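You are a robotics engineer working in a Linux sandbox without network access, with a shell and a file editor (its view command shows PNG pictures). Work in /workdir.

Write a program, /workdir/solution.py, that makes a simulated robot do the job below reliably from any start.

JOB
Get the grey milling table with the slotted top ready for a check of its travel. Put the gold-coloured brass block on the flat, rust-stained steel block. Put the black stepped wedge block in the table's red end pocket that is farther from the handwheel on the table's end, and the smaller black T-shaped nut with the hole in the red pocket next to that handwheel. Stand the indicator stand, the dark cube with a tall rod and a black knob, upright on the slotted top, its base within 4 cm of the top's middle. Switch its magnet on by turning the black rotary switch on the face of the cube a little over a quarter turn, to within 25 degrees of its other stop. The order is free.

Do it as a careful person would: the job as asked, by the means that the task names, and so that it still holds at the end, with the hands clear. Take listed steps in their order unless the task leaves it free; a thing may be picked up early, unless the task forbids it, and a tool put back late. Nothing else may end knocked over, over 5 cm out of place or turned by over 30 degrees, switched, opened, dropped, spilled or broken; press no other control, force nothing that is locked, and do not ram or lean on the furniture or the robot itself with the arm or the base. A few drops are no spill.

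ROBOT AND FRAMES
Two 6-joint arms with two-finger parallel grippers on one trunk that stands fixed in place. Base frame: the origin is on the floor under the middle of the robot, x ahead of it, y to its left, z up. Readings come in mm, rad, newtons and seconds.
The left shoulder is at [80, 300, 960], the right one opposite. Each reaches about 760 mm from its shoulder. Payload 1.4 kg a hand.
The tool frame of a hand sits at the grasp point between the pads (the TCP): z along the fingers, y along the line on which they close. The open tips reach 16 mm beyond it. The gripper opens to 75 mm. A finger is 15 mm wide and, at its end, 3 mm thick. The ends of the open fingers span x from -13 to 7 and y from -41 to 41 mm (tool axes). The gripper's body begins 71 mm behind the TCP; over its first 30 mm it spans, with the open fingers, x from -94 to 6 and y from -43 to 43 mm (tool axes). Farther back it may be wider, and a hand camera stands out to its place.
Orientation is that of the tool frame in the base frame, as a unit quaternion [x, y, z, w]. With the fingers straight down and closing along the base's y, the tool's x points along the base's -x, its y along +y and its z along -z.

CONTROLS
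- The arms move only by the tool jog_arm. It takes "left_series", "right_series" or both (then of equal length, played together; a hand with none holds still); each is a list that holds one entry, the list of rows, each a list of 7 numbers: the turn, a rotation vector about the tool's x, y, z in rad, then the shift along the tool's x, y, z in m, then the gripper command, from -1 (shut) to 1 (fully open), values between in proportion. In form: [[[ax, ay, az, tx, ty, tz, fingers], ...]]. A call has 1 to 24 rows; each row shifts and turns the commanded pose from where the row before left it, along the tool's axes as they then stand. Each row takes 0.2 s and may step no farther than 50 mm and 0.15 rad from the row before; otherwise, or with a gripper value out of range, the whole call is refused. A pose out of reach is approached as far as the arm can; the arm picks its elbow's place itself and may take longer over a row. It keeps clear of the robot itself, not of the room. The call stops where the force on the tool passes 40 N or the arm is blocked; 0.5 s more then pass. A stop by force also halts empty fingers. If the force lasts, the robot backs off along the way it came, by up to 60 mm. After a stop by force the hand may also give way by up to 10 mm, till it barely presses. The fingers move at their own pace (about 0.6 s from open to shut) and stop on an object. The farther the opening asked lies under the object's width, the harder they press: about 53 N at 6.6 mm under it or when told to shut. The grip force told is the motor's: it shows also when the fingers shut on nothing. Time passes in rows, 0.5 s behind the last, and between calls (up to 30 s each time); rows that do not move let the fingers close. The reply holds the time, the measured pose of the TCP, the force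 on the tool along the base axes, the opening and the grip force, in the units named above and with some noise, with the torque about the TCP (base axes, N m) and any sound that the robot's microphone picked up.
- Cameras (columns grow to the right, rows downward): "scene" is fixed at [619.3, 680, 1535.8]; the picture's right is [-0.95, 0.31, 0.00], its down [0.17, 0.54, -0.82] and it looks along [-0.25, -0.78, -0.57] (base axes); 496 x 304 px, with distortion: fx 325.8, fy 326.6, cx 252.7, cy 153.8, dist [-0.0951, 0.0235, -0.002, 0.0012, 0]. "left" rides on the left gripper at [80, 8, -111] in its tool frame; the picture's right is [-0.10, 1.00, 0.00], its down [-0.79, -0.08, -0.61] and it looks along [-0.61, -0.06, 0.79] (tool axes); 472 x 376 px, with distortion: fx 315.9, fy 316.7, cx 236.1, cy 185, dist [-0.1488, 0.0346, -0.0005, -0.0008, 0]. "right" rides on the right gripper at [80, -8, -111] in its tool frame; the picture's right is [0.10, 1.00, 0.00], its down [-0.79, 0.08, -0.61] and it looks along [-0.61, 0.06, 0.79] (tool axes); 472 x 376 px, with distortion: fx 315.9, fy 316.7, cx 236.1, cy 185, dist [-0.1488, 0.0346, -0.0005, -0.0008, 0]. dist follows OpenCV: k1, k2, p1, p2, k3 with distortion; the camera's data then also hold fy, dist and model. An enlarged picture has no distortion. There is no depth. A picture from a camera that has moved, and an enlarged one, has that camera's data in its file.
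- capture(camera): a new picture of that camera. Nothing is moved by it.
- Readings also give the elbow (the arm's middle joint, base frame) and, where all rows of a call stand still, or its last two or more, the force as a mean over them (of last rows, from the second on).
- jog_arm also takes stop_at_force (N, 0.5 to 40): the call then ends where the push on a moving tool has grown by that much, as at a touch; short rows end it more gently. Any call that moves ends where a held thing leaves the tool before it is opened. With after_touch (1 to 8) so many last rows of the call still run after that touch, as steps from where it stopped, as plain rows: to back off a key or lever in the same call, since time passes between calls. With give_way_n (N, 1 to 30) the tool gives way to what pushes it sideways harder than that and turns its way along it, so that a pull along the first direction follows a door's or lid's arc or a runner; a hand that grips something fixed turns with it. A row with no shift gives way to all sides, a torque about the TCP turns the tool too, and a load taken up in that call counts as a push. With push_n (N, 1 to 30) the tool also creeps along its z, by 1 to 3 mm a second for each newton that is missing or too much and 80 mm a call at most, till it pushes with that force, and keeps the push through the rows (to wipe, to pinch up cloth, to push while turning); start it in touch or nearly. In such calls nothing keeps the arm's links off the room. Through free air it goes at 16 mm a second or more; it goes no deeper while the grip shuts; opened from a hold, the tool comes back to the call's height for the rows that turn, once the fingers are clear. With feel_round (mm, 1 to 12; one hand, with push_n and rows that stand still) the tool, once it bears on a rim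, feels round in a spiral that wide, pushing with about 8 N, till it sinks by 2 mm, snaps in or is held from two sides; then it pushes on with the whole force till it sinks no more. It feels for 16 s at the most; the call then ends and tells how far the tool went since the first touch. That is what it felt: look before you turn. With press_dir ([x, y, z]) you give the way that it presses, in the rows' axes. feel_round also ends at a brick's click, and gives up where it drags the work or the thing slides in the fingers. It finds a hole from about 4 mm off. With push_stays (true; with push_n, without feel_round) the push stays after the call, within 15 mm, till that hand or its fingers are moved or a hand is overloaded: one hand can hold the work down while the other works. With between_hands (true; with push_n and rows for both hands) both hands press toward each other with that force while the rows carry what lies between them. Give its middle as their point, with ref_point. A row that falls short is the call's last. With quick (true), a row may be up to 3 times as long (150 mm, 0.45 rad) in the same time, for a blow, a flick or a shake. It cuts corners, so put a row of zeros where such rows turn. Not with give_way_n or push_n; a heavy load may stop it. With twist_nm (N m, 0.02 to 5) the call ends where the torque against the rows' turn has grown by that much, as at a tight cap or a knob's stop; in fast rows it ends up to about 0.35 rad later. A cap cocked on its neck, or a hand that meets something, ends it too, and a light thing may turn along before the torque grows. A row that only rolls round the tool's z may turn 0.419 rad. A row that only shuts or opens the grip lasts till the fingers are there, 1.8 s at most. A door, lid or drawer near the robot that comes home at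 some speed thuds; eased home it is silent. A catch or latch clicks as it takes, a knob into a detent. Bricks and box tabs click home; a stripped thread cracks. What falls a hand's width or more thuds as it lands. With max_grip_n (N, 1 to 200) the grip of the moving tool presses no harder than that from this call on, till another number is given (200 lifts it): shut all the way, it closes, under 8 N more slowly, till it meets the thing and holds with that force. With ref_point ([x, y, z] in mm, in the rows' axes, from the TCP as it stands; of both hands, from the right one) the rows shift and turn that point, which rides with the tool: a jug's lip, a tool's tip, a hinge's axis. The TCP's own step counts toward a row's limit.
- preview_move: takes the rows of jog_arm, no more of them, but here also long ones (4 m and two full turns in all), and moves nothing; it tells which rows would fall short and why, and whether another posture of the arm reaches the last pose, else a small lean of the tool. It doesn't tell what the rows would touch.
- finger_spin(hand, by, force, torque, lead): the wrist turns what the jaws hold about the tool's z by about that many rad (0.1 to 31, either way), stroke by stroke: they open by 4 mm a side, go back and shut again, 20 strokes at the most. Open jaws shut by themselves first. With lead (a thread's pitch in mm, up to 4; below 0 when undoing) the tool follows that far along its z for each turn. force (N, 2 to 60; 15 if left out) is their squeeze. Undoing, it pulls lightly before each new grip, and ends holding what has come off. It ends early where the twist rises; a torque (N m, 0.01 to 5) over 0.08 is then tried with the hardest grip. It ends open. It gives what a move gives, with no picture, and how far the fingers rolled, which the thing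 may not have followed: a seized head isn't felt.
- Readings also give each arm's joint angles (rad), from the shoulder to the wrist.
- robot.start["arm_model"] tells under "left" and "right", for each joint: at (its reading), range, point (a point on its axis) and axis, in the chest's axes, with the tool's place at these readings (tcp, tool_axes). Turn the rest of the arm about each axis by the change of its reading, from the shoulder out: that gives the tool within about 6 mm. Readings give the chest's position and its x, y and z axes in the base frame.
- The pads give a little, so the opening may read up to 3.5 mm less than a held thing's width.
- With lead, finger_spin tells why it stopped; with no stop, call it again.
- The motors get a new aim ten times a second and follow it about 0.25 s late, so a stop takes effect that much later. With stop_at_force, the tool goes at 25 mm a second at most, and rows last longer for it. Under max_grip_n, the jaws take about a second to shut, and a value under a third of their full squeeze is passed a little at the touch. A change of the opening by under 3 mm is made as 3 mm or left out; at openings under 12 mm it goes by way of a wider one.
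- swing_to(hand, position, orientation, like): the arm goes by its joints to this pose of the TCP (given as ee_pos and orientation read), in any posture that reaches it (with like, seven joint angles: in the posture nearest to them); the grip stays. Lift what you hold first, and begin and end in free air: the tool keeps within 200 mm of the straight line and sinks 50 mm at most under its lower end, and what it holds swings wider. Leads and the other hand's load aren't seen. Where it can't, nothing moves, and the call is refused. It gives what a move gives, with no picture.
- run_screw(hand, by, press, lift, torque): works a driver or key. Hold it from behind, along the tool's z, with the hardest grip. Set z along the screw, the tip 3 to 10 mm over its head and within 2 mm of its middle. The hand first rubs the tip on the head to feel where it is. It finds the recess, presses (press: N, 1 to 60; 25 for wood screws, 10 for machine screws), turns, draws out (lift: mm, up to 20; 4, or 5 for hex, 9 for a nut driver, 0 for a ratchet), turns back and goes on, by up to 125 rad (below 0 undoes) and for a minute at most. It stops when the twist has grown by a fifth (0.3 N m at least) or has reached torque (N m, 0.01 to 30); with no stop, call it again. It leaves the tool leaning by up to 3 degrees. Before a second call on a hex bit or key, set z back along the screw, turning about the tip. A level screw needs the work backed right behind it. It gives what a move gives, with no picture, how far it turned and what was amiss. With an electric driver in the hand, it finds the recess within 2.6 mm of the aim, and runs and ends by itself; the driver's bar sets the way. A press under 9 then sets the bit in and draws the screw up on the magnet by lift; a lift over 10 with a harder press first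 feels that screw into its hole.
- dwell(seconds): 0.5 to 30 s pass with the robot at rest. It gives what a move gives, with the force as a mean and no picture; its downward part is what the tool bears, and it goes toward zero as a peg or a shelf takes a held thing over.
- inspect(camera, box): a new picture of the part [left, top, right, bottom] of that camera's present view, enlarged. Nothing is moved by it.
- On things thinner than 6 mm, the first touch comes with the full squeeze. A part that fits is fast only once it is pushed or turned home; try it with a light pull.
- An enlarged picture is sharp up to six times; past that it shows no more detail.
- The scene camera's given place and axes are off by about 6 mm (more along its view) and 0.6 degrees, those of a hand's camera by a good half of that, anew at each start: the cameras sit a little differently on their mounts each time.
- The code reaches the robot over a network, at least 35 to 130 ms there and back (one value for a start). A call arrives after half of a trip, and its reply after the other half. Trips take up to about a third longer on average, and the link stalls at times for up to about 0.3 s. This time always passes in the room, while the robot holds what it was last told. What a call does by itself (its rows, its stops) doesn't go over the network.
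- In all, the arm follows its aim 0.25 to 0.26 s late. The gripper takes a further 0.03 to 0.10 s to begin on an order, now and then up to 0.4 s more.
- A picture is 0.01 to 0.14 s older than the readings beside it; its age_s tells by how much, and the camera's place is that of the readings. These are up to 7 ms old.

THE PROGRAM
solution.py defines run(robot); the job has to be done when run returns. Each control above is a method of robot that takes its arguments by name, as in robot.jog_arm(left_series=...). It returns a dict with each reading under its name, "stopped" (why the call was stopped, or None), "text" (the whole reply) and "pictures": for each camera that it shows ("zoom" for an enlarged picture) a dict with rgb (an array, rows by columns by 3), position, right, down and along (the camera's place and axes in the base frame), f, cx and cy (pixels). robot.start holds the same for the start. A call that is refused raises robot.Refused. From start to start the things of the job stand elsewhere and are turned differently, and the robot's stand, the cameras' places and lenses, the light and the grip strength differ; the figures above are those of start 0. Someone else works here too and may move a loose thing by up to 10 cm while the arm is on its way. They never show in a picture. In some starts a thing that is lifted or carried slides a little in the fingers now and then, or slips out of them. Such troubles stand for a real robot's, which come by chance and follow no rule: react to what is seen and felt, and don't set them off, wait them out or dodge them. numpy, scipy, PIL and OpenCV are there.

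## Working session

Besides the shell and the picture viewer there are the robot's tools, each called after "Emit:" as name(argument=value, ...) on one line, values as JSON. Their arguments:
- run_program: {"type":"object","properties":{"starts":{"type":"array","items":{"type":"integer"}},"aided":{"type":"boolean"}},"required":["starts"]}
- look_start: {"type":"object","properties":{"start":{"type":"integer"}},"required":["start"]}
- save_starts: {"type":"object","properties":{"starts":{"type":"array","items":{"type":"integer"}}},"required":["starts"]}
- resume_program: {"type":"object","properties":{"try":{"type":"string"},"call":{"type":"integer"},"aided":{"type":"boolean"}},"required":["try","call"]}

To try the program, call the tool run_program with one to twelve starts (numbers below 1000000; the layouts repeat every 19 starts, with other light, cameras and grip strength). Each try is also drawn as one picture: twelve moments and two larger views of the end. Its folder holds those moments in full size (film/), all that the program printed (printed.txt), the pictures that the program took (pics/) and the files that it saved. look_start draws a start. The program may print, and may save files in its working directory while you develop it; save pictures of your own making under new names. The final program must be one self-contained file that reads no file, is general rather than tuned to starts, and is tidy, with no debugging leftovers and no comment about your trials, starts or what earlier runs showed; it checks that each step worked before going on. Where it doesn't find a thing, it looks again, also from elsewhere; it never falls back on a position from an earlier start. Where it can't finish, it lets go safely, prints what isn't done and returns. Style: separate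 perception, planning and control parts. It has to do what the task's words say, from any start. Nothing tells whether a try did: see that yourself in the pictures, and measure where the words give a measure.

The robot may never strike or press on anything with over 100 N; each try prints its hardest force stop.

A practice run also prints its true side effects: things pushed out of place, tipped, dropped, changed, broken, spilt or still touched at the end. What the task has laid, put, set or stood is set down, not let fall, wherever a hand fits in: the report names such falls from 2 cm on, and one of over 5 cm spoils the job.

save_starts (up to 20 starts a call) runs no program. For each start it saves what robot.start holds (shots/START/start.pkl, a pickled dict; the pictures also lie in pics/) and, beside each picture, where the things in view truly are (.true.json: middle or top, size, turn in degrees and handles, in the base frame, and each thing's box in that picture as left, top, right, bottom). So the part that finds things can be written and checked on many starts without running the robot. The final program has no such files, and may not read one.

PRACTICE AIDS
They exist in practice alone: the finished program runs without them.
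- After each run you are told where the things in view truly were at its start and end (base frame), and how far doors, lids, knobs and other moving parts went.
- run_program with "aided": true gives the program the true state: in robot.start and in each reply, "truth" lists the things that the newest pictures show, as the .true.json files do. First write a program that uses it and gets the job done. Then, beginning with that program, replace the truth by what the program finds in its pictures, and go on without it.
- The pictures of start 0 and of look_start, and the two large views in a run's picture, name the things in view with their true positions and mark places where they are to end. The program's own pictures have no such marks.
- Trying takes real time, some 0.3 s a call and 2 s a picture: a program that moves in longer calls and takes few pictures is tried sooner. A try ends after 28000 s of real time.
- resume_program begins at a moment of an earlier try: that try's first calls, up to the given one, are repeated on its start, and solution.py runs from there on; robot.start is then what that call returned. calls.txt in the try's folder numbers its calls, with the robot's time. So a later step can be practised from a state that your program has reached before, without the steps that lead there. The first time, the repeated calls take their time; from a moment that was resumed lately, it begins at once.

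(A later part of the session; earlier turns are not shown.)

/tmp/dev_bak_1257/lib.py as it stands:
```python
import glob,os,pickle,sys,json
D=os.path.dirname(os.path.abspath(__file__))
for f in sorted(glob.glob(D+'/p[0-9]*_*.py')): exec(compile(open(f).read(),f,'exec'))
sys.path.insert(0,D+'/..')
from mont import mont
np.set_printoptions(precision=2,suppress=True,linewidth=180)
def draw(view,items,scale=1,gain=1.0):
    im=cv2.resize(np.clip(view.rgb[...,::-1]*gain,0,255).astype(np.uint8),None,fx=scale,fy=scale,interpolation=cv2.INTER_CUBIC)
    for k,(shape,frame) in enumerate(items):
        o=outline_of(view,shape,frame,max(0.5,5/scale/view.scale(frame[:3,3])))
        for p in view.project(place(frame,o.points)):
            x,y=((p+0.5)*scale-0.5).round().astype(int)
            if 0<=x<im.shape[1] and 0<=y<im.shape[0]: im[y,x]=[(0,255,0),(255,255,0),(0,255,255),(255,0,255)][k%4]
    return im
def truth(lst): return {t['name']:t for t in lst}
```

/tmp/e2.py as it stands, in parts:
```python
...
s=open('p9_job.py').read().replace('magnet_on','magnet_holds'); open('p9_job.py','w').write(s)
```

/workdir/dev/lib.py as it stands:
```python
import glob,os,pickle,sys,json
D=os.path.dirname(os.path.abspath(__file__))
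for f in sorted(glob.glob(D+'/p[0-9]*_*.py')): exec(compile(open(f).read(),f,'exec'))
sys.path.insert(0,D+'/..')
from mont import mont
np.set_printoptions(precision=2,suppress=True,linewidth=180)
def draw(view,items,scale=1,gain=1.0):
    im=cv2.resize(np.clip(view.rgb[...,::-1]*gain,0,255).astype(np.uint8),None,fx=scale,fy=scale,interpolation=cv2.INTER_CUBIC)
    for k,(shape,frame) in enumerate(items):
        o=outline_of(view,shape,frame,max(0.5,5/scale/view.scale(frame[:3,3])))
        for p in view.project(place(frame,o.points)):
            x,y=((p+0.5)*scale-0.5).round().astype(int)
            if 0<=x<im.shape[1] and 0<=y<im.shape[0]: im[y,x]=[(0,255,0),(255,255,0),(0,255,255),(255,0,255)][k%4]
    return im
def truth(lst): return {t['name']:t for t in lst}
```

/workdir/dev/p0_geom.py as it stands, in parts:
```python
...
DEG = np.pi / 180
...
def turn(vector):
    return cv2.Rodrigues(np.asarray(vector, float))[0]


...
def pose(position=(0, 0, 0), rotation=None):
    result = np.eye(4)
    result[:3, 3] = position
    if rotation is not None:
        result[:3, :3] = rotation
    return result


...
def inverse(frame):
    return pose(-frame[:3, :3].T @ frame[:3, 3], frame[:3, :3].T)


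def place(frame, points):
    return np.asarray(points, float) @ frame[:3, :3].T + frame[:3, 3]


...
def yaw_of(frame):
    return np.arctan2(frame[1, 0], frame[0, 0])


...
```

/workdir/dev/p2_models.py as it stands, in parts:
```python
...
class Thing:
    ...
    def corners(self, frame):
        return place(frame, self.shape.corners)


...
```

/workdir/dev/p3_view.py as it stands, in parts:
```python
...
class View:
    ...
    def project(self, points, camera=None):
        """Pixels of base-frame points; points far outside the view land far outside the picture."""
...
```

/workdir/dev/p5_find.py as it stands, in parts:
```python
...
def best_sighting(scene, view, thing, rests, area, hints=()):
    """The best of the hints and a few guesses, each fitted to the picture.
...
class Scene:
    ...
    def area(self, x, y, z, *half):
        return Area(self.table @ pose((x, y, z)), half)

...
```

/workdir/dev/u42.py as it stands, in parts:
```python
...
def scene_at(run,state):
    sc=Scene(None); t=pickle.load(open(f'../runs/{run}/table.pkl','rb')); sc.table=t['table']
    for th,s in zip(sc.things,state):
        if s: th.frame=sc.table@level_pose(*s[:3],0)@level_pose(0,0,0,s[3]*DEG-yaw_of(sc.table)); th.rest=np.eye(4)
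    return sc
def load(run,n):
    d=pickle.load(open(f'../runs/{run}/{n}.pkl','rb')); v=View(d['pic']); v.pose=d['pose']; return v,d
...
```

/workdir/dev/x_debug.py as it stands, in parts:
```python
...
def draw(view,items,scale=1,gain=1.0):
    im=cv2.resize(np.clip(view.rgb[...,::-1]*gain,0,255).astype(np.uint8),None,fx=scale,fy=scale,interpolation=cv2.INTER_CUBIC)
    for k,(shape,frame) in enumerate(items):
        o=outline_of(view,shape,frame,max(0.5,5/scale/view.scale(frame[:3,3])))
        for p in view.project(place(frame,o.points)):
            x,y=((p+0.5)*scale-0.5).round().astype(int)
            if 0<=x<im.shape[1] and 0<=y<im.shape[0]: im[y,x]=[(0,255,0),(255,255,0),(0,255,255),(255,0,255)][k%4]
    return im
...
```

```bash
cd /workdir/dev; grep 'examine T-nut' ../runs/027_start132/log.txt | head -6 | cut -c1-120; cat > u48.py <<'E'
from u42 import *
def rest_of(thing,tip,sunk=0):
    c=thing.shape.corners@turn(tip).T; low,high=c.min(0),c.max(0); return pose(-np.r_[(low+high)[:2]/2,low[2]+sunk],turn(tip))
ims=[]
for run,state,items in (('027_start132',[(21,354,-97,-90),(-99,294,-97,90),(-29,94,0,91),(-28,-6,0,-88),None],[(n,(-52,-41)) for n in ('d029_thing','d045_thing','d048_thing','z036','z041')]),
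   ('023_start114',[(22,355,-97,-89),(-99,294,-97,90),(-29,95,0,91),(-28,-6,0,-87),None],[(n,(-53,-148)) for n in ('d045_cam','d049_thing','z035')])):
  sc=scene_at(run,state); nut=sc.nut
  rests=nut.rests+[rest_of(nut,X*s*53*DEG,8) for s in (1,-1)]+[rest_of(nut,X*s*115*DEG) for s in (1,-1)]
  for n,xy in items:
    v,d=load(run,n); cam=v.pose; S=[]
    for rest in rests:
        v.pose=cam; S.append(best_sighting(sc,v,nut,[rest],sc.area(*xy,0,12,12)))
    print(run,n,' | '.join('%.2f %s'%(s.quality,'' if s.frame is None else '%.0f'%(yaw_of(s.frame@inverse(s.rest))/DEG)) for s in S))
    b=max(S,key=lambda s:s.quality); v.pose=cam
    c=(v.project(place(sc.table,(*xy,5)))*3).astype(int)
    if b.frame is not None:
        im=np.pad(draw(v,[(nut.shape,b.frame)],3,1.5),((100,100),(100,100),(0,0)))[max(c[1],0):max(c[1],0)+200,max(c[0],0):max(c[0],0)+200]
        if im.shape==(200,200,3): ims.append(im)
cv2.imwrite('../v/a.png',np.hstack(ims))
E
python u48.py
```

```text
[23 133s]   examine T-nut 0.83 [-28.9 -95.7  -0. ] err [-0.4  0.3 -0. ] 0 tilt 0
[35 180s]   examine T-nut 0.05 [ -37.3 -100.6    0. ] err [ 14.2 -60.6   4. ] -89 tilt 53
[42 196s]   examine T-nut 0.57 [-50.5 -40.2  -0. ] err [ 1.  -0.2  4. ] 0 tilt 53
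[43 209s]   examine T-nut 0.83 [-53.5 -41.2  14. ] err [-2.  -1.2  4. ] 0 tilt 53
[163 572s]   examine T-nut 0.91 [   3.2 -197.9  -16. ] err [-0.3  1.1  0. ] 0 tilt 0
[180 682s]   examine T-nut 0.91 [   3.2 -197.9  -16. ] err [-0.3  1.1  0. ] -0 tilt 0
027_start132 d029_thing 0.48 128 | 0.39 93 | 0.42 29 | 0.49 94 | 0.61 91 | 0.49 92 | 0.47 7
027_start132 d045_thing 0.58 90 | 0.64 90 | 0.42 43 | 0.68 90 | 0.80 90 | 0.53 90 | 0.41 90
027_start132 d048_thing 0.56 96 | 0.55 99 | 0.36 133 | 0.71 89 | 0.79 90 | 0.45 152 | 0.46 163
027_start132 z036 0.71 88 | 0.80 89 | 0.59 19 | 0.67 92 | 0.85 88 | 0.72 89 | 0.69 103
027_start132 z041 0.00  | 0.00  | 0.00  | 0.00  | 0.00  | 0.00  | 0.00 
023_start114 d045_cam 0.70 91 | 0.75 92 | 0.43 174 | 0.81 90 | 0.69 89 | 0.66 90 | 0.55 116
023_start114 d049_thing 0.72 91 | 0.81 91 | 0.47 56 | 0.88 90 | 0.77 92 | 0.70 91 | 0.60 88
023_start114 z035 0.66 89 | 0.46 91 | 0.45 122 | 0.57 86 | 0.68 87 | 0.42 54 | 0.66 90
```

View /workdir/v/a.png

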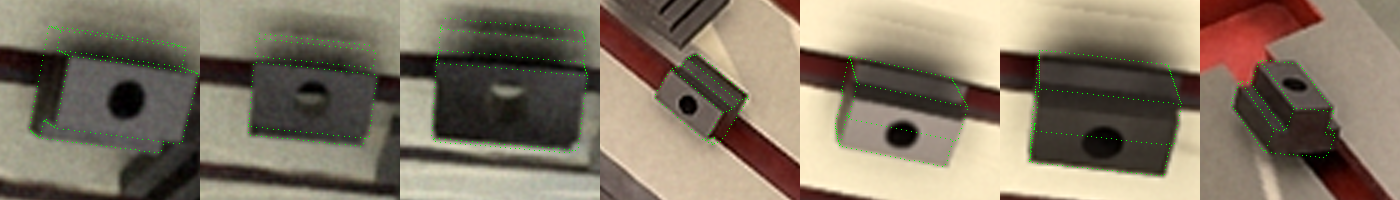

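```bash
cd /workdir/dev; ls; cat mk.sh; wc -l p[0-9]_*.py; awk 'length>120 {print FILENAME": "FNR}' p[0-9]_*.py
```

```text
P.pkl
cal15.pkl
cal19.pkl
e40.py
e41.py
e42.py
e43.py
e44.py
e45.py
e46.py
e47.py
ed.py
lg.sh
lib.py
mk.sh
old
p0_geom.py
p1_shape.py
p2_models.py
p3_view.py
p4_fit.py
p5_find.py
p6_arm.py
p7_plan.py
p8_hand.py
p9_job.py
t2.py
t6.py
t8.py
t9.py
u1.py
u10.py
u11.py
u12.py
u13.py
u14.py
u15.py
u16.py
u17.py
u18.py
u19.py
u2.py
u20.py
u21.py
u22.py
u23.py
u24.py
u25.py
u26.py
u27.py
u28.py
u3.py
u30.py
u31.py
u32.py
u33.py
u34.py
u35.py
u4.py
u40.py
u41.py
u42.py
u43.py
u44.py
u45.py
u46.py
u47.py
u48.py
u5.py
u6.py
u7.py
u8.py
u9.py
x_base.py
x_debug.py
x_exp1.py
x_exp2.py
x_exp3.py
x_exp4.py
x_exp5.py
x_extra4.py
x_extra6.py
x_fb.py
x_halt.py
x_unflip.py
#!/bin/bash
cd /workdir/dev; cat p[0-9]_*.py "$@" > ../solution.py
   102 p0_geom.py
    98 p1_shape.py
   209 p2_models.py
    93 p3_view.py
   169 p4_fit.py
   407 p5_find.py
   222 p6_arm.py
   282 p7_plan.py
   234 p8_hand.py
   593 p9_job.py
  2409 total
```

```bash
cd /workdir/dev; cat p9_job.py
```

```text
# ---------------------------------------------------------------- planning: where things go

POCKET_LIFT = POCKET_DEPTH + 20


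def site_of(scene, thing):
    return Site(thing.foot, lift=POCKET_LIFT if scene.sunken(thing.foot) else Site.lift)


def in_pocket(scene, thing, pocket):
    x, y, _ = place(inverse(scene.table), thing.foot[:3, 3])
    return abs(x) < POCKET_HALF - 5 and pocket[0] + 6 < y < pocket[1] - 6 and scene.sunken(thing.foot)


def pocket_sites(scene, thing, pocket):
    sites = []
    for x, yaw, aslant in grid((0, -25, 25, -48, 48), (0, 90, 180, 270), (0, -10, 10, -20, 20)):
        foot = level_pose(x, np.mean(pocket), -POCKET_DEPTH, (yaw + aslant) * DEG)
        slack = np.ptp(pocket) - np.ptp(thing.corners(foot @ thing.rest)[:, 1])
        if slack > 4:
            sites.append(Site(scene.table @ foot, abs(x) / 80 + 12 / slack, POCKET_LIFT))
    return sites


def on_steel(scene, foot):
    x, y, z = place(inverse(scene.steel.frame), foot[:3, 3])
    return abs(x) < 20 and abs(y) < 13 and abs(z - STEEL_HEIGHT) < 5


def steel_sites(scene):
    sites = []
    for yaw in np.arange(0, 360, 15) * DEG:
        foot = level_pose(0, 0, STEEL_HEIGHT, yaw)
        overhang = (np.abs(scene.brass.corners(foot @ scene.brass.rest)[:, :2]) - (35, 25)).max()
        sites.append(Site(scene.steel.frame @ foot, max(overhang + 6, 0) / 6))
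    return sites


def stand_in_place(scene):
    offset = place(inverse(scene.table), scene.stand.foot[:3, 3]) - SLOTTED_MIDDLE
    return np.hypot(*offset[:2]) < (38 if scene.magnet_holds else 31) and abs(offset[2]) < 5


def stand_sites(scene, hands):
    """Places near the top's middle, turned so that a hand can work the switch."""
    offsets = [0 * X, *[20 * turn(Z * angle)[0] for angle in np.arange(0, 360, 45) * DEG]]
    feet = np.array([scene.table @ level_pose(*SLOTTED_MIDDLE + offset, yaw)
                     for offset in offsets for yaw in np.arange(0, 360, 10) * DEG])
    blocks = obstacles(scene, scene.stand)
    costs = np.min([switch_costs(hand.arm, feet, blocks).min(1) for hand in hands], 0).reshape(len(offsets), -1)
    costs = np.max([np.roll(costs, step, 1) for step in (-1, 0, 1)], 0).ravel()
    costs += np.linalg.norm(place(inverse(scene.table), feet[:, :3, 3]) - SLOTTED_MIDDLE, axis=1) / 25
    return [Site(foot, cost) for foot, cost in zip(feet, costs) if np.isfinite(cost)]


def stopovers(scene, thing):
    """Free places on the top where a thing can be set down to be taken anew."""
    across = (0,) if thing is scene.stand else (-25.5, 25.5)
    sites = [Site(scene.table @ level_pose(x, y, 0, yaw), 1.0)
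             for x, y, yaw in grid(across, np.arange(-130, 131, 65), np.arange(0, 360, 20) * DEG)]
    return vacant(thing, sites, loose_blocks(scene, thing))


def asides(scene, thing, goals):
    """Stopovers that leave the top's middle free; the nearer to the goals the better."""
    middle, goal = place(scene.table, SLOTTED_MIDDLE), np.mean([site.foot[:3, 3] for site in goals], 0)
    return [Site(site.foot, np.linalg.norm(site.foot[:3, 3] - goal) / 100) for site in stopovers(scene, thing)
            if np.linalg.norm(site.foot[:3, 3] - middle) > 110]


def loose_blocks(scene, *spared):
    return [block for other in scene.others(None) if other not in spared
            for block in blocks_of(other, other.frame, 6.0 if other is scene.stand else 2.0)]


def obstacles(scene, thing):
    """All that is in the way but the thing."""
    return furniture(scene.table) + loose_blocks(scene, thing)


def travel_obstacles(scene, load):
    """The obstacles, the cluttered parts of the bench, and the places where things not yet found may be."""
    boxes = [((-150, 600, -100), (900, 1200, -20)), ((190, -300, -100), (900, 1200, 60))]
    for thing in scene.things:
        if thing.frame is None and thing is not load:
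            boxes.append(((-150, 215, -100), (190, 600, 130)) if thing is scene.stand else
                         ((-150, 225, -100), (190, 600, -75)) if thing is scene.steel else
                         ((-85, -225, 0), (85, 225, 30)))
    return obstacles(scene, load) + [Block(scene.table, *box) for box in boxes]


def park_pose(hand):
    """Swung outward, clear of the bench and of the fixed camera's view."""
    outward = 1 if hand.side == "left" else -1
    return from_polar(hand.arm, (outward * 55 * DEG, 225, hand.nominal.base[2] + 130, 0, 25 * DEG, 0))


def way_aside(hand):
    """Polar waypoints up and back, and then to the parking pose; they need no knowledge of the bench."""
    start, parked = to_polar(hand.arm, hand.aim), to_polar(hand.arm, park_pose(hand))
    raised = np.array([start[0], start[1] - 25, max(start[2], parked[2] - 60), 0, 15 * DEG, 0])
    return np.array([start, raised, [start[0], *parked[1:]], parked])


def way_to_lookout(hand):
    """Polar waypoints from the parking pose to one from which the hand's camera overlooks the bench."""
    parked = to_polar(hand.arm, park_pose(hand))
    high = np.array([parked[0], 200, parked[2] + 80, 0, 45 * DEG, 0])
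    return np.array([parked, high, [-0.4 * parked[0], *high[1:]]])


def viewpoints(scene, hand, target, count):
    """Free, unlike poses from which the hand's camera looks at the target from well above."""
    random = np.random.default_rng(0)
    polar = to_polar(hand.arm, pose(target, FINGERS_DOWN)) * [1, 1, 1, 0, 0, 0]
    polar = polar + random.uniform((-0.6, -260, 0, -0.7, 0, 0), (0.6, -20, 0, 0.7, 0.9, 0), (3000, 6))
    polar[:, 2] = max(scene.table[2, 3], target[2]) + random.uniform(60, 150, len(polar))
    tools = from_polar(hand.arm, polar)
    cameras = tools @ hand.mount
    sight = np.einsum("nij,ni->nj", cameras[:, :3, :3], target - cameras[:, :3, 3])
    aside = np.linalg.norm(unit(sight) - unit(np.array([0, -0.25, 1])), axis=1)
    costs = 8 * aside + np.linalg.norm(sight, axis=1) / 150 + 2 * polar[:, 4]
    joints, room = hand.arm.solve(tools)
    usable = np.flatnonzero((room > 0.2) & (aside < 0.4))
    usable = usable[clearance(hand.arm, joints[usable], hand_balls(FULL_OPENING), travel_obstacles(scene, None)) > 30]
    chosen = []
    for index in usable[np.argsort(costs[usable])]:
        if len(chosen) < count and all(np.linalg.norm(joints[index] - joints[other]) > 0.5 for other in chosen):
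            chosen.append(index)
    return tools[chosen]


def lifting_way(scene, thing, origin):
    """The poses of the thing's foot by which it is lifted, first out from under what overhangs it."""
    rise = origin.lift + TABLE_HEIGHT * (thing is scene.stand and scene.level(origin.foot) < -50)
    shift = way_out(thing, origin.foot, rise, obstacles(scene, thing))
    sliding = [shifted(origin.foot, Z * 2), shifted(origin.foot, Z * 2 + shift)] if shift.any() else []
    return [*sliding, shifted(origin.foot, shift + Z * origin.lift)]


def heaving_commands(scene, hand, origin, site, most_rows):
    """The commands by which a hand takes up its heavy load, carries it well clear of all, and sets it down."""
    thing, tool, margin = hand.load, hand.grasp.tool, Z * 20
    rising = [foot @ tool for foot in (origin.foot, *lifting_way(scene, thing, origin))]
    rising.append(shifted(rising[-1], margin))
    sinking = [shifted(site.foot @ tool, Z * site.lift + margin), site.foot @ tool]
    balls = np.vstack([hand_balls(hand.grasp.width), load_balls(thing, hand.held) + [0, 0, 0, 15]])
    path = plan_path(hand.arm, rising[-1], sinking[0], balls, travel_obstacles(scene, thing), True)
    carrying = straight_lines(rising, 4) + polar_line(hand.arm, path, 4) + straight_lines(sinking, 4)
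    stages = (rising[:1], 0.0), (rising[:1] * 40, 1.0), (carrying, 1.0), (sinking[1:] * 40, 0.0)
    commands = thinned([command for tools, borne in stages for command in hand.commands_for(tools, borne)])
    if len(commands) > most_rows or not hand.reaches(commands):
        raise Failure(f"the {thing.name} cannot be carried there in one move")
    return commands


def has_paths(scene, thing, origin, leg):
    """Whether there are free paths to the grasp and on to the site."""
    hand, grasp = copy.copy(leg.hand), leg.grasp
    hand.load, hand.grasp, hand.opening = thing, grasp, grasp.width
    try:
        plan_path(hand.arm, hand.aim, approach(origin.foot @ grasp.taking, origin.lift)[0], hand_balls(grasp.opening),
                  travel_obstacles(scene, None), False)
        if thing is scene.stand:
            heaving_commands(scene, hand, origin, leg.site, MOST_ROWS - 2)
        else:
            plan_path(hand.arm, lifting_way(scene, thing, origin)[-1] @ grasp.tool,
                      shifted(leg.site.foot, Z * leg.site.lift) @ grasp.tool, hand.balls(),
                      travel_obstacles(scene, thing), True)
    except Failure:
        return False
    return True


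def next_leg(scene, hands, thing, goals, spare):
    origin = site_of(scene, thing)
    goals = vacant(thing, goals, loose_blocks(scene, thing, scene.steel))
    legs = plan_legs(thing, hands, origin, goals, stopovers(scene, thing), obstacles(scene, thing), spare)
    return next((leg for leg in legs[:3] + legs[3:30:3] if has_paths(scene, thing, origin, leg)), None)


# ---------------------------------------------------------------- control: moving, looking and searching

class Moved(Failure):
    """A thing is not where the plan took it to be; its new place is known."""


class Worker:
    """The robot's skills: free moves, looks, taking, setting down and turning the switch."""

    def __init__(self, robot):
        self.scene = Scene(robot)
        self.hands = [Hand(robot, side) for side in ("left", "right")]
        self.parked, self.calibrated = set(), set()

    def route(self, hand, tool, jaws):
        hand.withdraw()
        balls = hand.balls() if jaws is None else np.vstack([hand.balls(), hand_balls(jaws)])
        waypoints = plan_path(hand.arm, hand.aim, tool, balls, travel_obstacles(self.scene, hand.load), bool(hand.load))
        hand.jaws = hand.jaws if jaws is None else jaws
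        hand.travel(waypoints, 22 if hand.load else 30)

    def park(self, hand):
        if hand in self.parked:
            return
        if self.scene.table is None:
            hand.jaws = FULL_OPENING
            hand.travel(way_aside(hand), 30)
        else:
            self.route(hand, park_pose(hand), FULL_OPENING)
        if hand.miss(hand.aim) > 15:
            hand.realign()
        self.parked.add(hand)

    def park_both(self):
        for hand in self.hands:
            self.park(hand)

    def go(self, hand, tool, jaws=None):
        """Takes the hand there by a free path, with the other hand out of the way."""
        for other in self.hands:
            if other is not hand:
                self.park(other)
        self.parked.discard(hand)
        self.route(hand, tool, jaws)

    def overlook(self, hand):
        """A picture of the bench from the parked hand's camera."""
        way = way_to_lookout(hand)
        self.parked.discard(hand)
        hand.travel(way, 30)
        view = hand.picture()
        hand.travel(way[::-1], 30)
        self.parked.add(hand)
        return view

    def find_table(self):
        """Finds it with the fixed camera; where that fails, a hand's camera shows it where to look."""
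        for hand in (None, *self.hands):
            self.scene.table = self.scene.camera.find_table(hand and self.overlook(hand))
            if self.scene.table is not None:
                return
        raise Failure("the milling table was not found")

    def calibrate(self, hand):
        """Looks at the table from two poses before the hand comes near anything."""
        ends, seen = place(self.scene.table, [(0, 150, 0), (0, -150, 0)]), 0
        for tool in viewpoints(self.scene, hand, ends[np.linalg.norm(ends - hand.arm.base, axis=1).argmin()], 6):
            self.go(hand, tool, FULL_OPENING)
            seen += hand.look(self.scene)[1]
            if seen == 2:
                return self.calibrated.add(hand)
        raise Failure(f"the {hand.side} camera does not make out the table")

    def watch(self, hand, thing, tolerance):
        """Looks at the thing again; it has to be about where it was."""
        before = thing.frame
        view = hand.look_at(self.scene, thing)
        change = difference(thing.frame, before)
        if np.linalg.norm(change[:3]) > tolerance or np.linalg.norm(change[3:]) > 9 * DEG:
            raise Moved(f"the {thing.name} has moved")
        return view

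    def look_over(self, thing, areas):
        """Searches the areas with the hands' cameras; only a sure sighting counts."""
        for area in areas:
            middle = area.frame[:3, 3]
            hand = min(self.hands, key=lambda hand: np.linalg.norm(hand.arm.base - middle))
            if hand not in self.calibrated:
                self.calibrate(hand)
            for tool in viewpoints(self.scene, hand, middle, 1):
                self.go(hand, tool, FULL_OPENING)
                sighting = best_sighting(self.scene, hand.look(self.scene)[0], thing, thing.rests, area)
                if sighting.quality > SURE:
                    return sighting
        return NOTHING

    def scan(self, thing, areas):
        """Searches the areas with the fixed camera."""
        self.park_both()
        return self.scene.search(thing, areas)

    def survey(self):
        """Checks that the things are where they were last seen, and searches for those that are not."""
        scene = self.scene
        self.park_both()
        scene.pictures = {}
        if scene.table is None:
            self.find_table()
        last = {thing: thing.foot for thing in scene.others(None)}
        for thing in last:
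            scene.confirm(thing)
        lost = {thing: NOTHING for thing in scene.things if thing.frame is None}
        for search, kind in ((self.scan, 0), (self.look_over, 0), (self.scan, 1), (self.look_over, 1)):
            for thing in [thing for thing in lost if lost[thing].quality < SURE]:
                areas = scene.areas(thing)[kind]
                if thing in last:
                    areas.sort(key=lambda area: np.linalg.norm(area.frame[:3, 3] - last[thing][:3, 3]))
                lost[thing] = better(lost[thing], search(thing, areas))
                if lost[thing].quality > (SURE if kind else LIKELY):
                    thing.frame, thing.rest = lost[thing].frame, lost[thing].rest
        scene.misses.update({thing: [] for thing in lost if thing.frame is None})

    # Taking and setting down

    def take(self, hand, thing, grasp):
        lift = site_of(self.scene, thing).lift
        self.go(hand, approach(thing.foot @ grasp.taking, lift)[0], grasp.opening)
        self.watch(hand, thing, 12)
        off, above = approach(thing.foot @ grasp.taking, lift)
        hand.settle(off, 4)
        hand.way_back = [above, off]
        hand.line(above)
        self.watch(hand, thing, 6)
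        hand.line(thing.foot @ grasp.taking)
        hand.settle(thing.foot @ grasp.taking)
        thing.frame = thing.foot @ level_pose(0, 0, 0, grasp.skew) @ thing.rest
        hand.set_jaws(0)
        if abs(hand.opening - grasp.width) > 8:
            hand.set_jaws(grasp.opening)
            grasp.grip.cost += 1
            raise Failure(f"the grip on the {thing.name} missed")
        offset = place(inverse(thing.foot @ grasp.tool), hand.tool[:3, 3]) * [1, 0, 1]
        hand.load, hand.grasp = thing, Grasp(grasp.tool @ pose(offset), grasp.grip, hand.opening + 0.7, grasp.opening)

    def check_load(self, hand):
        if hand.load and hand.opening < 5:
            thing, hand.load, hand.borne = hand.load, None, 0.0
            raise Failure(f"the {thing.name} slipped out")

    def lift(self, hand):
        thing = hand.load
        tools = [foot @ hand.grasp.tool for foot in lifting_way(self.scene, thing, site_of(self.scene, thing))]
        thing.frame, hand.way_back = None, tools[-1:]
        hand.follow([hand.aim] * int(1 + thing.weight), borne=1.0)
        for tool in tools:
            hand.line(tool, 10 if tool is tools[-1] else 4)
            self.check_load(hand)
            hand.settle(tool, 4)
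        hand.way_back = []

    def lower(self, hand, site):
        """Lowers the load on to the site; tells whether it got all the way down."""
        tool = site.foot @ hand.grasp.tool
        hand.way_back = [shifted(tool, Z * site.lift)]
        hand.settle(hand.way_back[0], 2)
        hand.line(shifted(tool, Z * 4), 6)
        if hand.tool[2, 3] > tool[2, 3] + 12:
            return False
        hand.settle(shifted(tool, Z * 4), 2.5)
        hand.follow([shifted(tool, Z * z) for z in np.linspace(2, -4, 3 + int(hand.load.weight))], borne=0.0)
        self.check_load(hand)
        return hand.tool[2, 3] < tool[2, 3] + 8

    def release(self, hand, site):
        """Opens the jaws as far as there is room, and backs away."""
        thing, tool = hand.load, site.foot @ hand.grasp.tool
        roomy = [opening for opening in (hand.grasp.opening, hand.grasp.width + 10)
                 if gaps(tool[None], hand_balls(opening), obstacles(self.scene, thing))[0] > 0]
        thing.frame, hand.load = site.foot @ thing.rest, None
        hand.trim, hand.way_back = np.zeros(6), list(approach(tool, site.lift)[::-1])
        hand.set_jaws(max([*roomy, hand.grasp.release]))
        if hand.opening < hand.jaws - 2:
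            hand.set_jaws(hand.opening)
        hand.withdraw()

    def set_down(self, hand, site):
        scene, thing = self.scene, hand.load
        self.go(hand, shifted(site.foot, Z * site.lift) @ hand.grasp.tool)
        for _ in range(3):
            self.check_load(hand)
            if scene.steel.frame is not None and on_steel(scene, site.foot):
                on_top = inverse(scene.steel.frame) @ site.foot
                hand.look_at(scene, scene.steel)
                site = Site(scene.steel.frame @ on_top)
            else:
                hand.look(scene)
            if self.lower(hand, site):
                self.release(hand, site)
                return hand.look_at(scene, thing)
            hand.withdraw()
        raise Failure(f"the {thing.name} does not go all the way down")

    def heave(self, hand, site):
        """Carries the stand in one slow move: under its weight the arm hangs too far below its command to halt."""
        scene, thing = self.scene, hand.load
        commands = heaving_commands(scene, hand, site_of(scene, thing), site, MOST_ROWS)
        thing.frame, hand.way_back = None, []
        hand.send(commands, stop_at_force=40)
        self.check_load(hand)
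        reached = hand.tool @ inverse(hand.grasp.tool)
        self.release(hand, Site(level_pose(*reached[:2, 3], site.foot[2, 3], yaw_of(reached))))
        self.survey()

    def put_aside(self, hand):
        """Sets the load down at the nearest free place on the top; if there is none, where it is."""
        scene, sites = self.scene, stopovers(self.scene, hand.load)
        tools = [shifted(site.foot, Z * site.lift) @ hand.grasp.tool for site in sites]
        costs = site_costs(hand.arm, hand.load, [hand.grasp], sites, obstacles(scene, hand.load), False)[0]
        costs += [np.linalg.norm(difference(tool, hand.aim) / np.repeat([100, 1], 3)) for tool in tools]
        if np.isfinite(costs.min()):
            with suppress(Failure):
                self.go(hand, tools[costs.argmin()])
                hand.look(scene)
                hand.settle(tools[costs.argmin()], 2)
        self.let_go(hand)

    def let_go(self, hand):
        """Lowers the load, if there is one, until it rests on something, and leaves it there."""
        if not hand.load:
            return
        while hand.tool[2, 3] < hand.aim[2, 3] + 10 and self.scene.level(hand.aim) > -TABLE_HEIGHT - 15:
            hand.follow(straight_line(hand.aim, shifted(hand.aim, -Z * 10), 5), borne=0.0)
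        self.release(hand, Site(hand.tool @ inverse(hand.grasp.tool)))

    # The switch

    def look_at_switch(self, hand):
        """Brings the stand's pose up to date, and the switch's angle if its blade shows clearly."""
        stand = self.scene.stand
        turned, frame, support = fit_switch(self.watch(hand, stand, 10), stand.frame)
        if support > LIKELY:
            stand.frame = frame
            self.scene.note_switch(turned)

    def turn_switch(self, hand, grasp):
        scene = self.scene

        def tool(back=0.0, more=0.0):
            return blade_pose(scene.stand.frame, scene.switch_turned + more) @ grasp @ pose(-Z * back)

        self.go(hand, tool(35), 50)
        self.look_at_switch(hand)
        hand.way_back = [tool(35)]
        hand.line(tool(18))
        self.look_at_switch(hand)
        hand.set_jaws(SWITCH_OPENING)
        hand.settle(tool(18), 2.5)
        hand.line(tool(), 4)
        hand.settle(tool())
        hand.set_jaws(0)
        for part in [0.0] + [(SWITCH_TRAVEL - scene.switch_turned) / 4] * 4:
            if part:
                hand.follow([tool(more=angle) for angle in np.linspace(0, part, 7)[1:]])
                hand.settle(tool(more=part), 3)
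            if not 4 < hand.opening < 16 or hand.miss(tool(more=part)) > 12:
                raise Failure("the jaws do not hold the switch")
            scene.note_switch(scene.switch_turned + part)
            hand.way_back = [tool(30)]
        scene.switch_felt = True
        hand.set_jaws(SWITCH_OPENING)
        hand.withdraw()
        hand.set_jaws(50)
        self.look_at_switch(hand)
        if not scene.switched_on:
            raise Failure("the switch did not stay at its stop")


# ---------------------------------------------------------------- control: the job

@dataclass
class Step:
    words: str
    needs: list        # the things that have to be found for it; the first is the one to be worked on
    done: object
    goals: object = None


class Job:
    MOST_FAILURES, MOST_ROUNDS = 12, 60

    def __init__(self, robot):
        self.worker = Worker(robot)
        self.scene = scene = self.worker.scene
        nut, wedge, brass, stand = scene.nut, scene.wedge, scene.brass, scene.stand
        self.steps = [
            Step("the nut in the pocket next to the handwheel", [nut],
                 lambda: in_pocket(scene, nut, NEAR_POCKET), lambda: pocket_sites(scene, nut, NEAR_POCKET)),
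            Step("the wedge in the pocket farther from the handwheel", [wedge],
                 lambda: in_pocket(scene, wedge, FAR_POCKET), lambda: pocket_sites(scene, wedge, FAR_POCKET)),
            Step("the brass block on the steel block", [brass, scene.steel],
                 lambda: on_steel(scene, brass.foot), lambda: steel_sites(scene)),
            Step("the stand in the middle of the top", [stand],
                 lambda: stand_in_place(scene), lambda: stand_sites(scene, self.worker.hands)),
            Step("the magnet switched on", [stand], lambda: scene.switched_on)]

    def open_steps(self):
        return [step for step in self.steps if any(thing.frame is None for thing in step.needs) or not step.done()]

    def bring(self, thing, goals, spare):
        """Does one leg of the thing's way, if there is one."""
        worker = self.worker
        if thing is self.scene.stand and self.scene.magnet_holds:
            return False
        leg = next_leg(self.scene, worker.hands, thing, goals, spare)
        if leg and leg.hand not in worker.calibrated:
            worker.calibrate(leg.hand)
        elif leg:
            worker.take(leg.hand, thing, leg.grasp)
            if thing is self.scene.stand:
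                worker.heave(leg.hand, leg.site)
            else:
                worker.lift(leg.hand)
                worker.set_down(leg.hand, leg.site)
        return leg is not None

    def switch_on(self, spare):
        """Turns the switch; where no hand reaches it, the stand is set anew."""
        worker, scene = self.worker, self.scene
        costs = np.array([switch_costs(hand.arm, scene.stand.frame[None], obstacles(scene, scene.stand))[0]
                          for hand in worker.hands])
        if not np.isfinite(costs.min()):
            return self.bring(scene.stand, stand_sites(scene, worker.hands), spare)
        which, tilt = np.unravel_index(costs.argmin(), costs.shape)
        if worker.hands[which] in worker.calibrated:
            worker.turn_switch(worker.hands[which], switch_grasp(SWITCH_TILTS[tilt]))
        else:
            worker.calibrate(worker.hands[which])
        return True

    def try_step(self, step, spare):
        if step.goals is None:
            return stand_in_place(self.scene) and self.switch_on(spare)
        return self.bring(step.needs[0], step.goals(), spare)

    def make_room(self, step, spare):
        """Takes the step's thing away from the top's middle, so that the stand can go there first."""
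        scene, thing = self.scene, step.needs[0]
        near = abs(place(inverse(scene.table), thing.foot[:3, 3])[1]) < 100 and abs(scene.level(thing.foot)) < 5
        return near and self.bring(thing, asides(scene, thing, step.goals()), spare)

    def advance(self):
        """Does one part of the first open step that can be worked on; the stand comes last."""
        steps = [step for step in self.open_steps() if all(thing.frame is not None for thing in step.needs)]
        early = [step for step in steps if step.needs[0] is not self.scene.stand]
        attempts = [*[partial(attempt, step) for attempt in (self.try_step, self.make_room) for step in early],
                    *[partial(self.try_step, step) for step in steps[len(early):]]]
        if not any(attempt(spare) for attempt in attempts for spare in (28, 10)):
            raise Failure("no open step can be worked on")

    def recover(self):
        """Frees the hands and takes them clear of their work."""
        for hand in self.worker.hands:
            if hand.load:
                hand.set_jaws(0)
                if hand.opening < 5:
                    hand.load, hand.borne = None, 0.0
            elif hand.jaws < hand.opening - 3:
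                hand.set_jaws(hand.opening + 10)
            if hand.load is self.scene.stand:
                hand.borne = 0.0
                self.worker.let_go(hand)
            hand.withdraw()
            if hand.load:
                self.worker.put_aside(hand)

    def give_up(self):
        """Sets down what is held, at a free place if it can, and parks the hands."""
        worker = self.worker
        for action in (self.recover, *[partial(skill, hand) for skill in (worker.let_go, worker.park)
                                       for hand in worker.hands]):
            with suppress(*SETBACKS):
                action()

    def work(self):
        """Goes on until a survey finds all steps done; after a failure it frees the hands and surveys first."""
        failures, surveyed = 0, False
        for _ in range(self.MOST_ROUNDS):
            try:
                if not surveyed or not self.open_steps():
                    self.recover()
                    self.worker.survey()
                    surveyed = True
                    if not self.open_steps():
                        return
                self.advance()
            except Moved as failure:
                print(f"Planning anew: {failure}.")
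            except SETBACKS as failure:
                print(f"Looking anew: {failure}.")
                failures, surveyed = failures + 1, False
                if failures == self.MOST_FAILURES:
                    break
        self.give_up()


def run(robot):
    job = Job(robot)
    job.work()
    for step in job.open_steps():
        print(f"Not done: {step.words}.")
```

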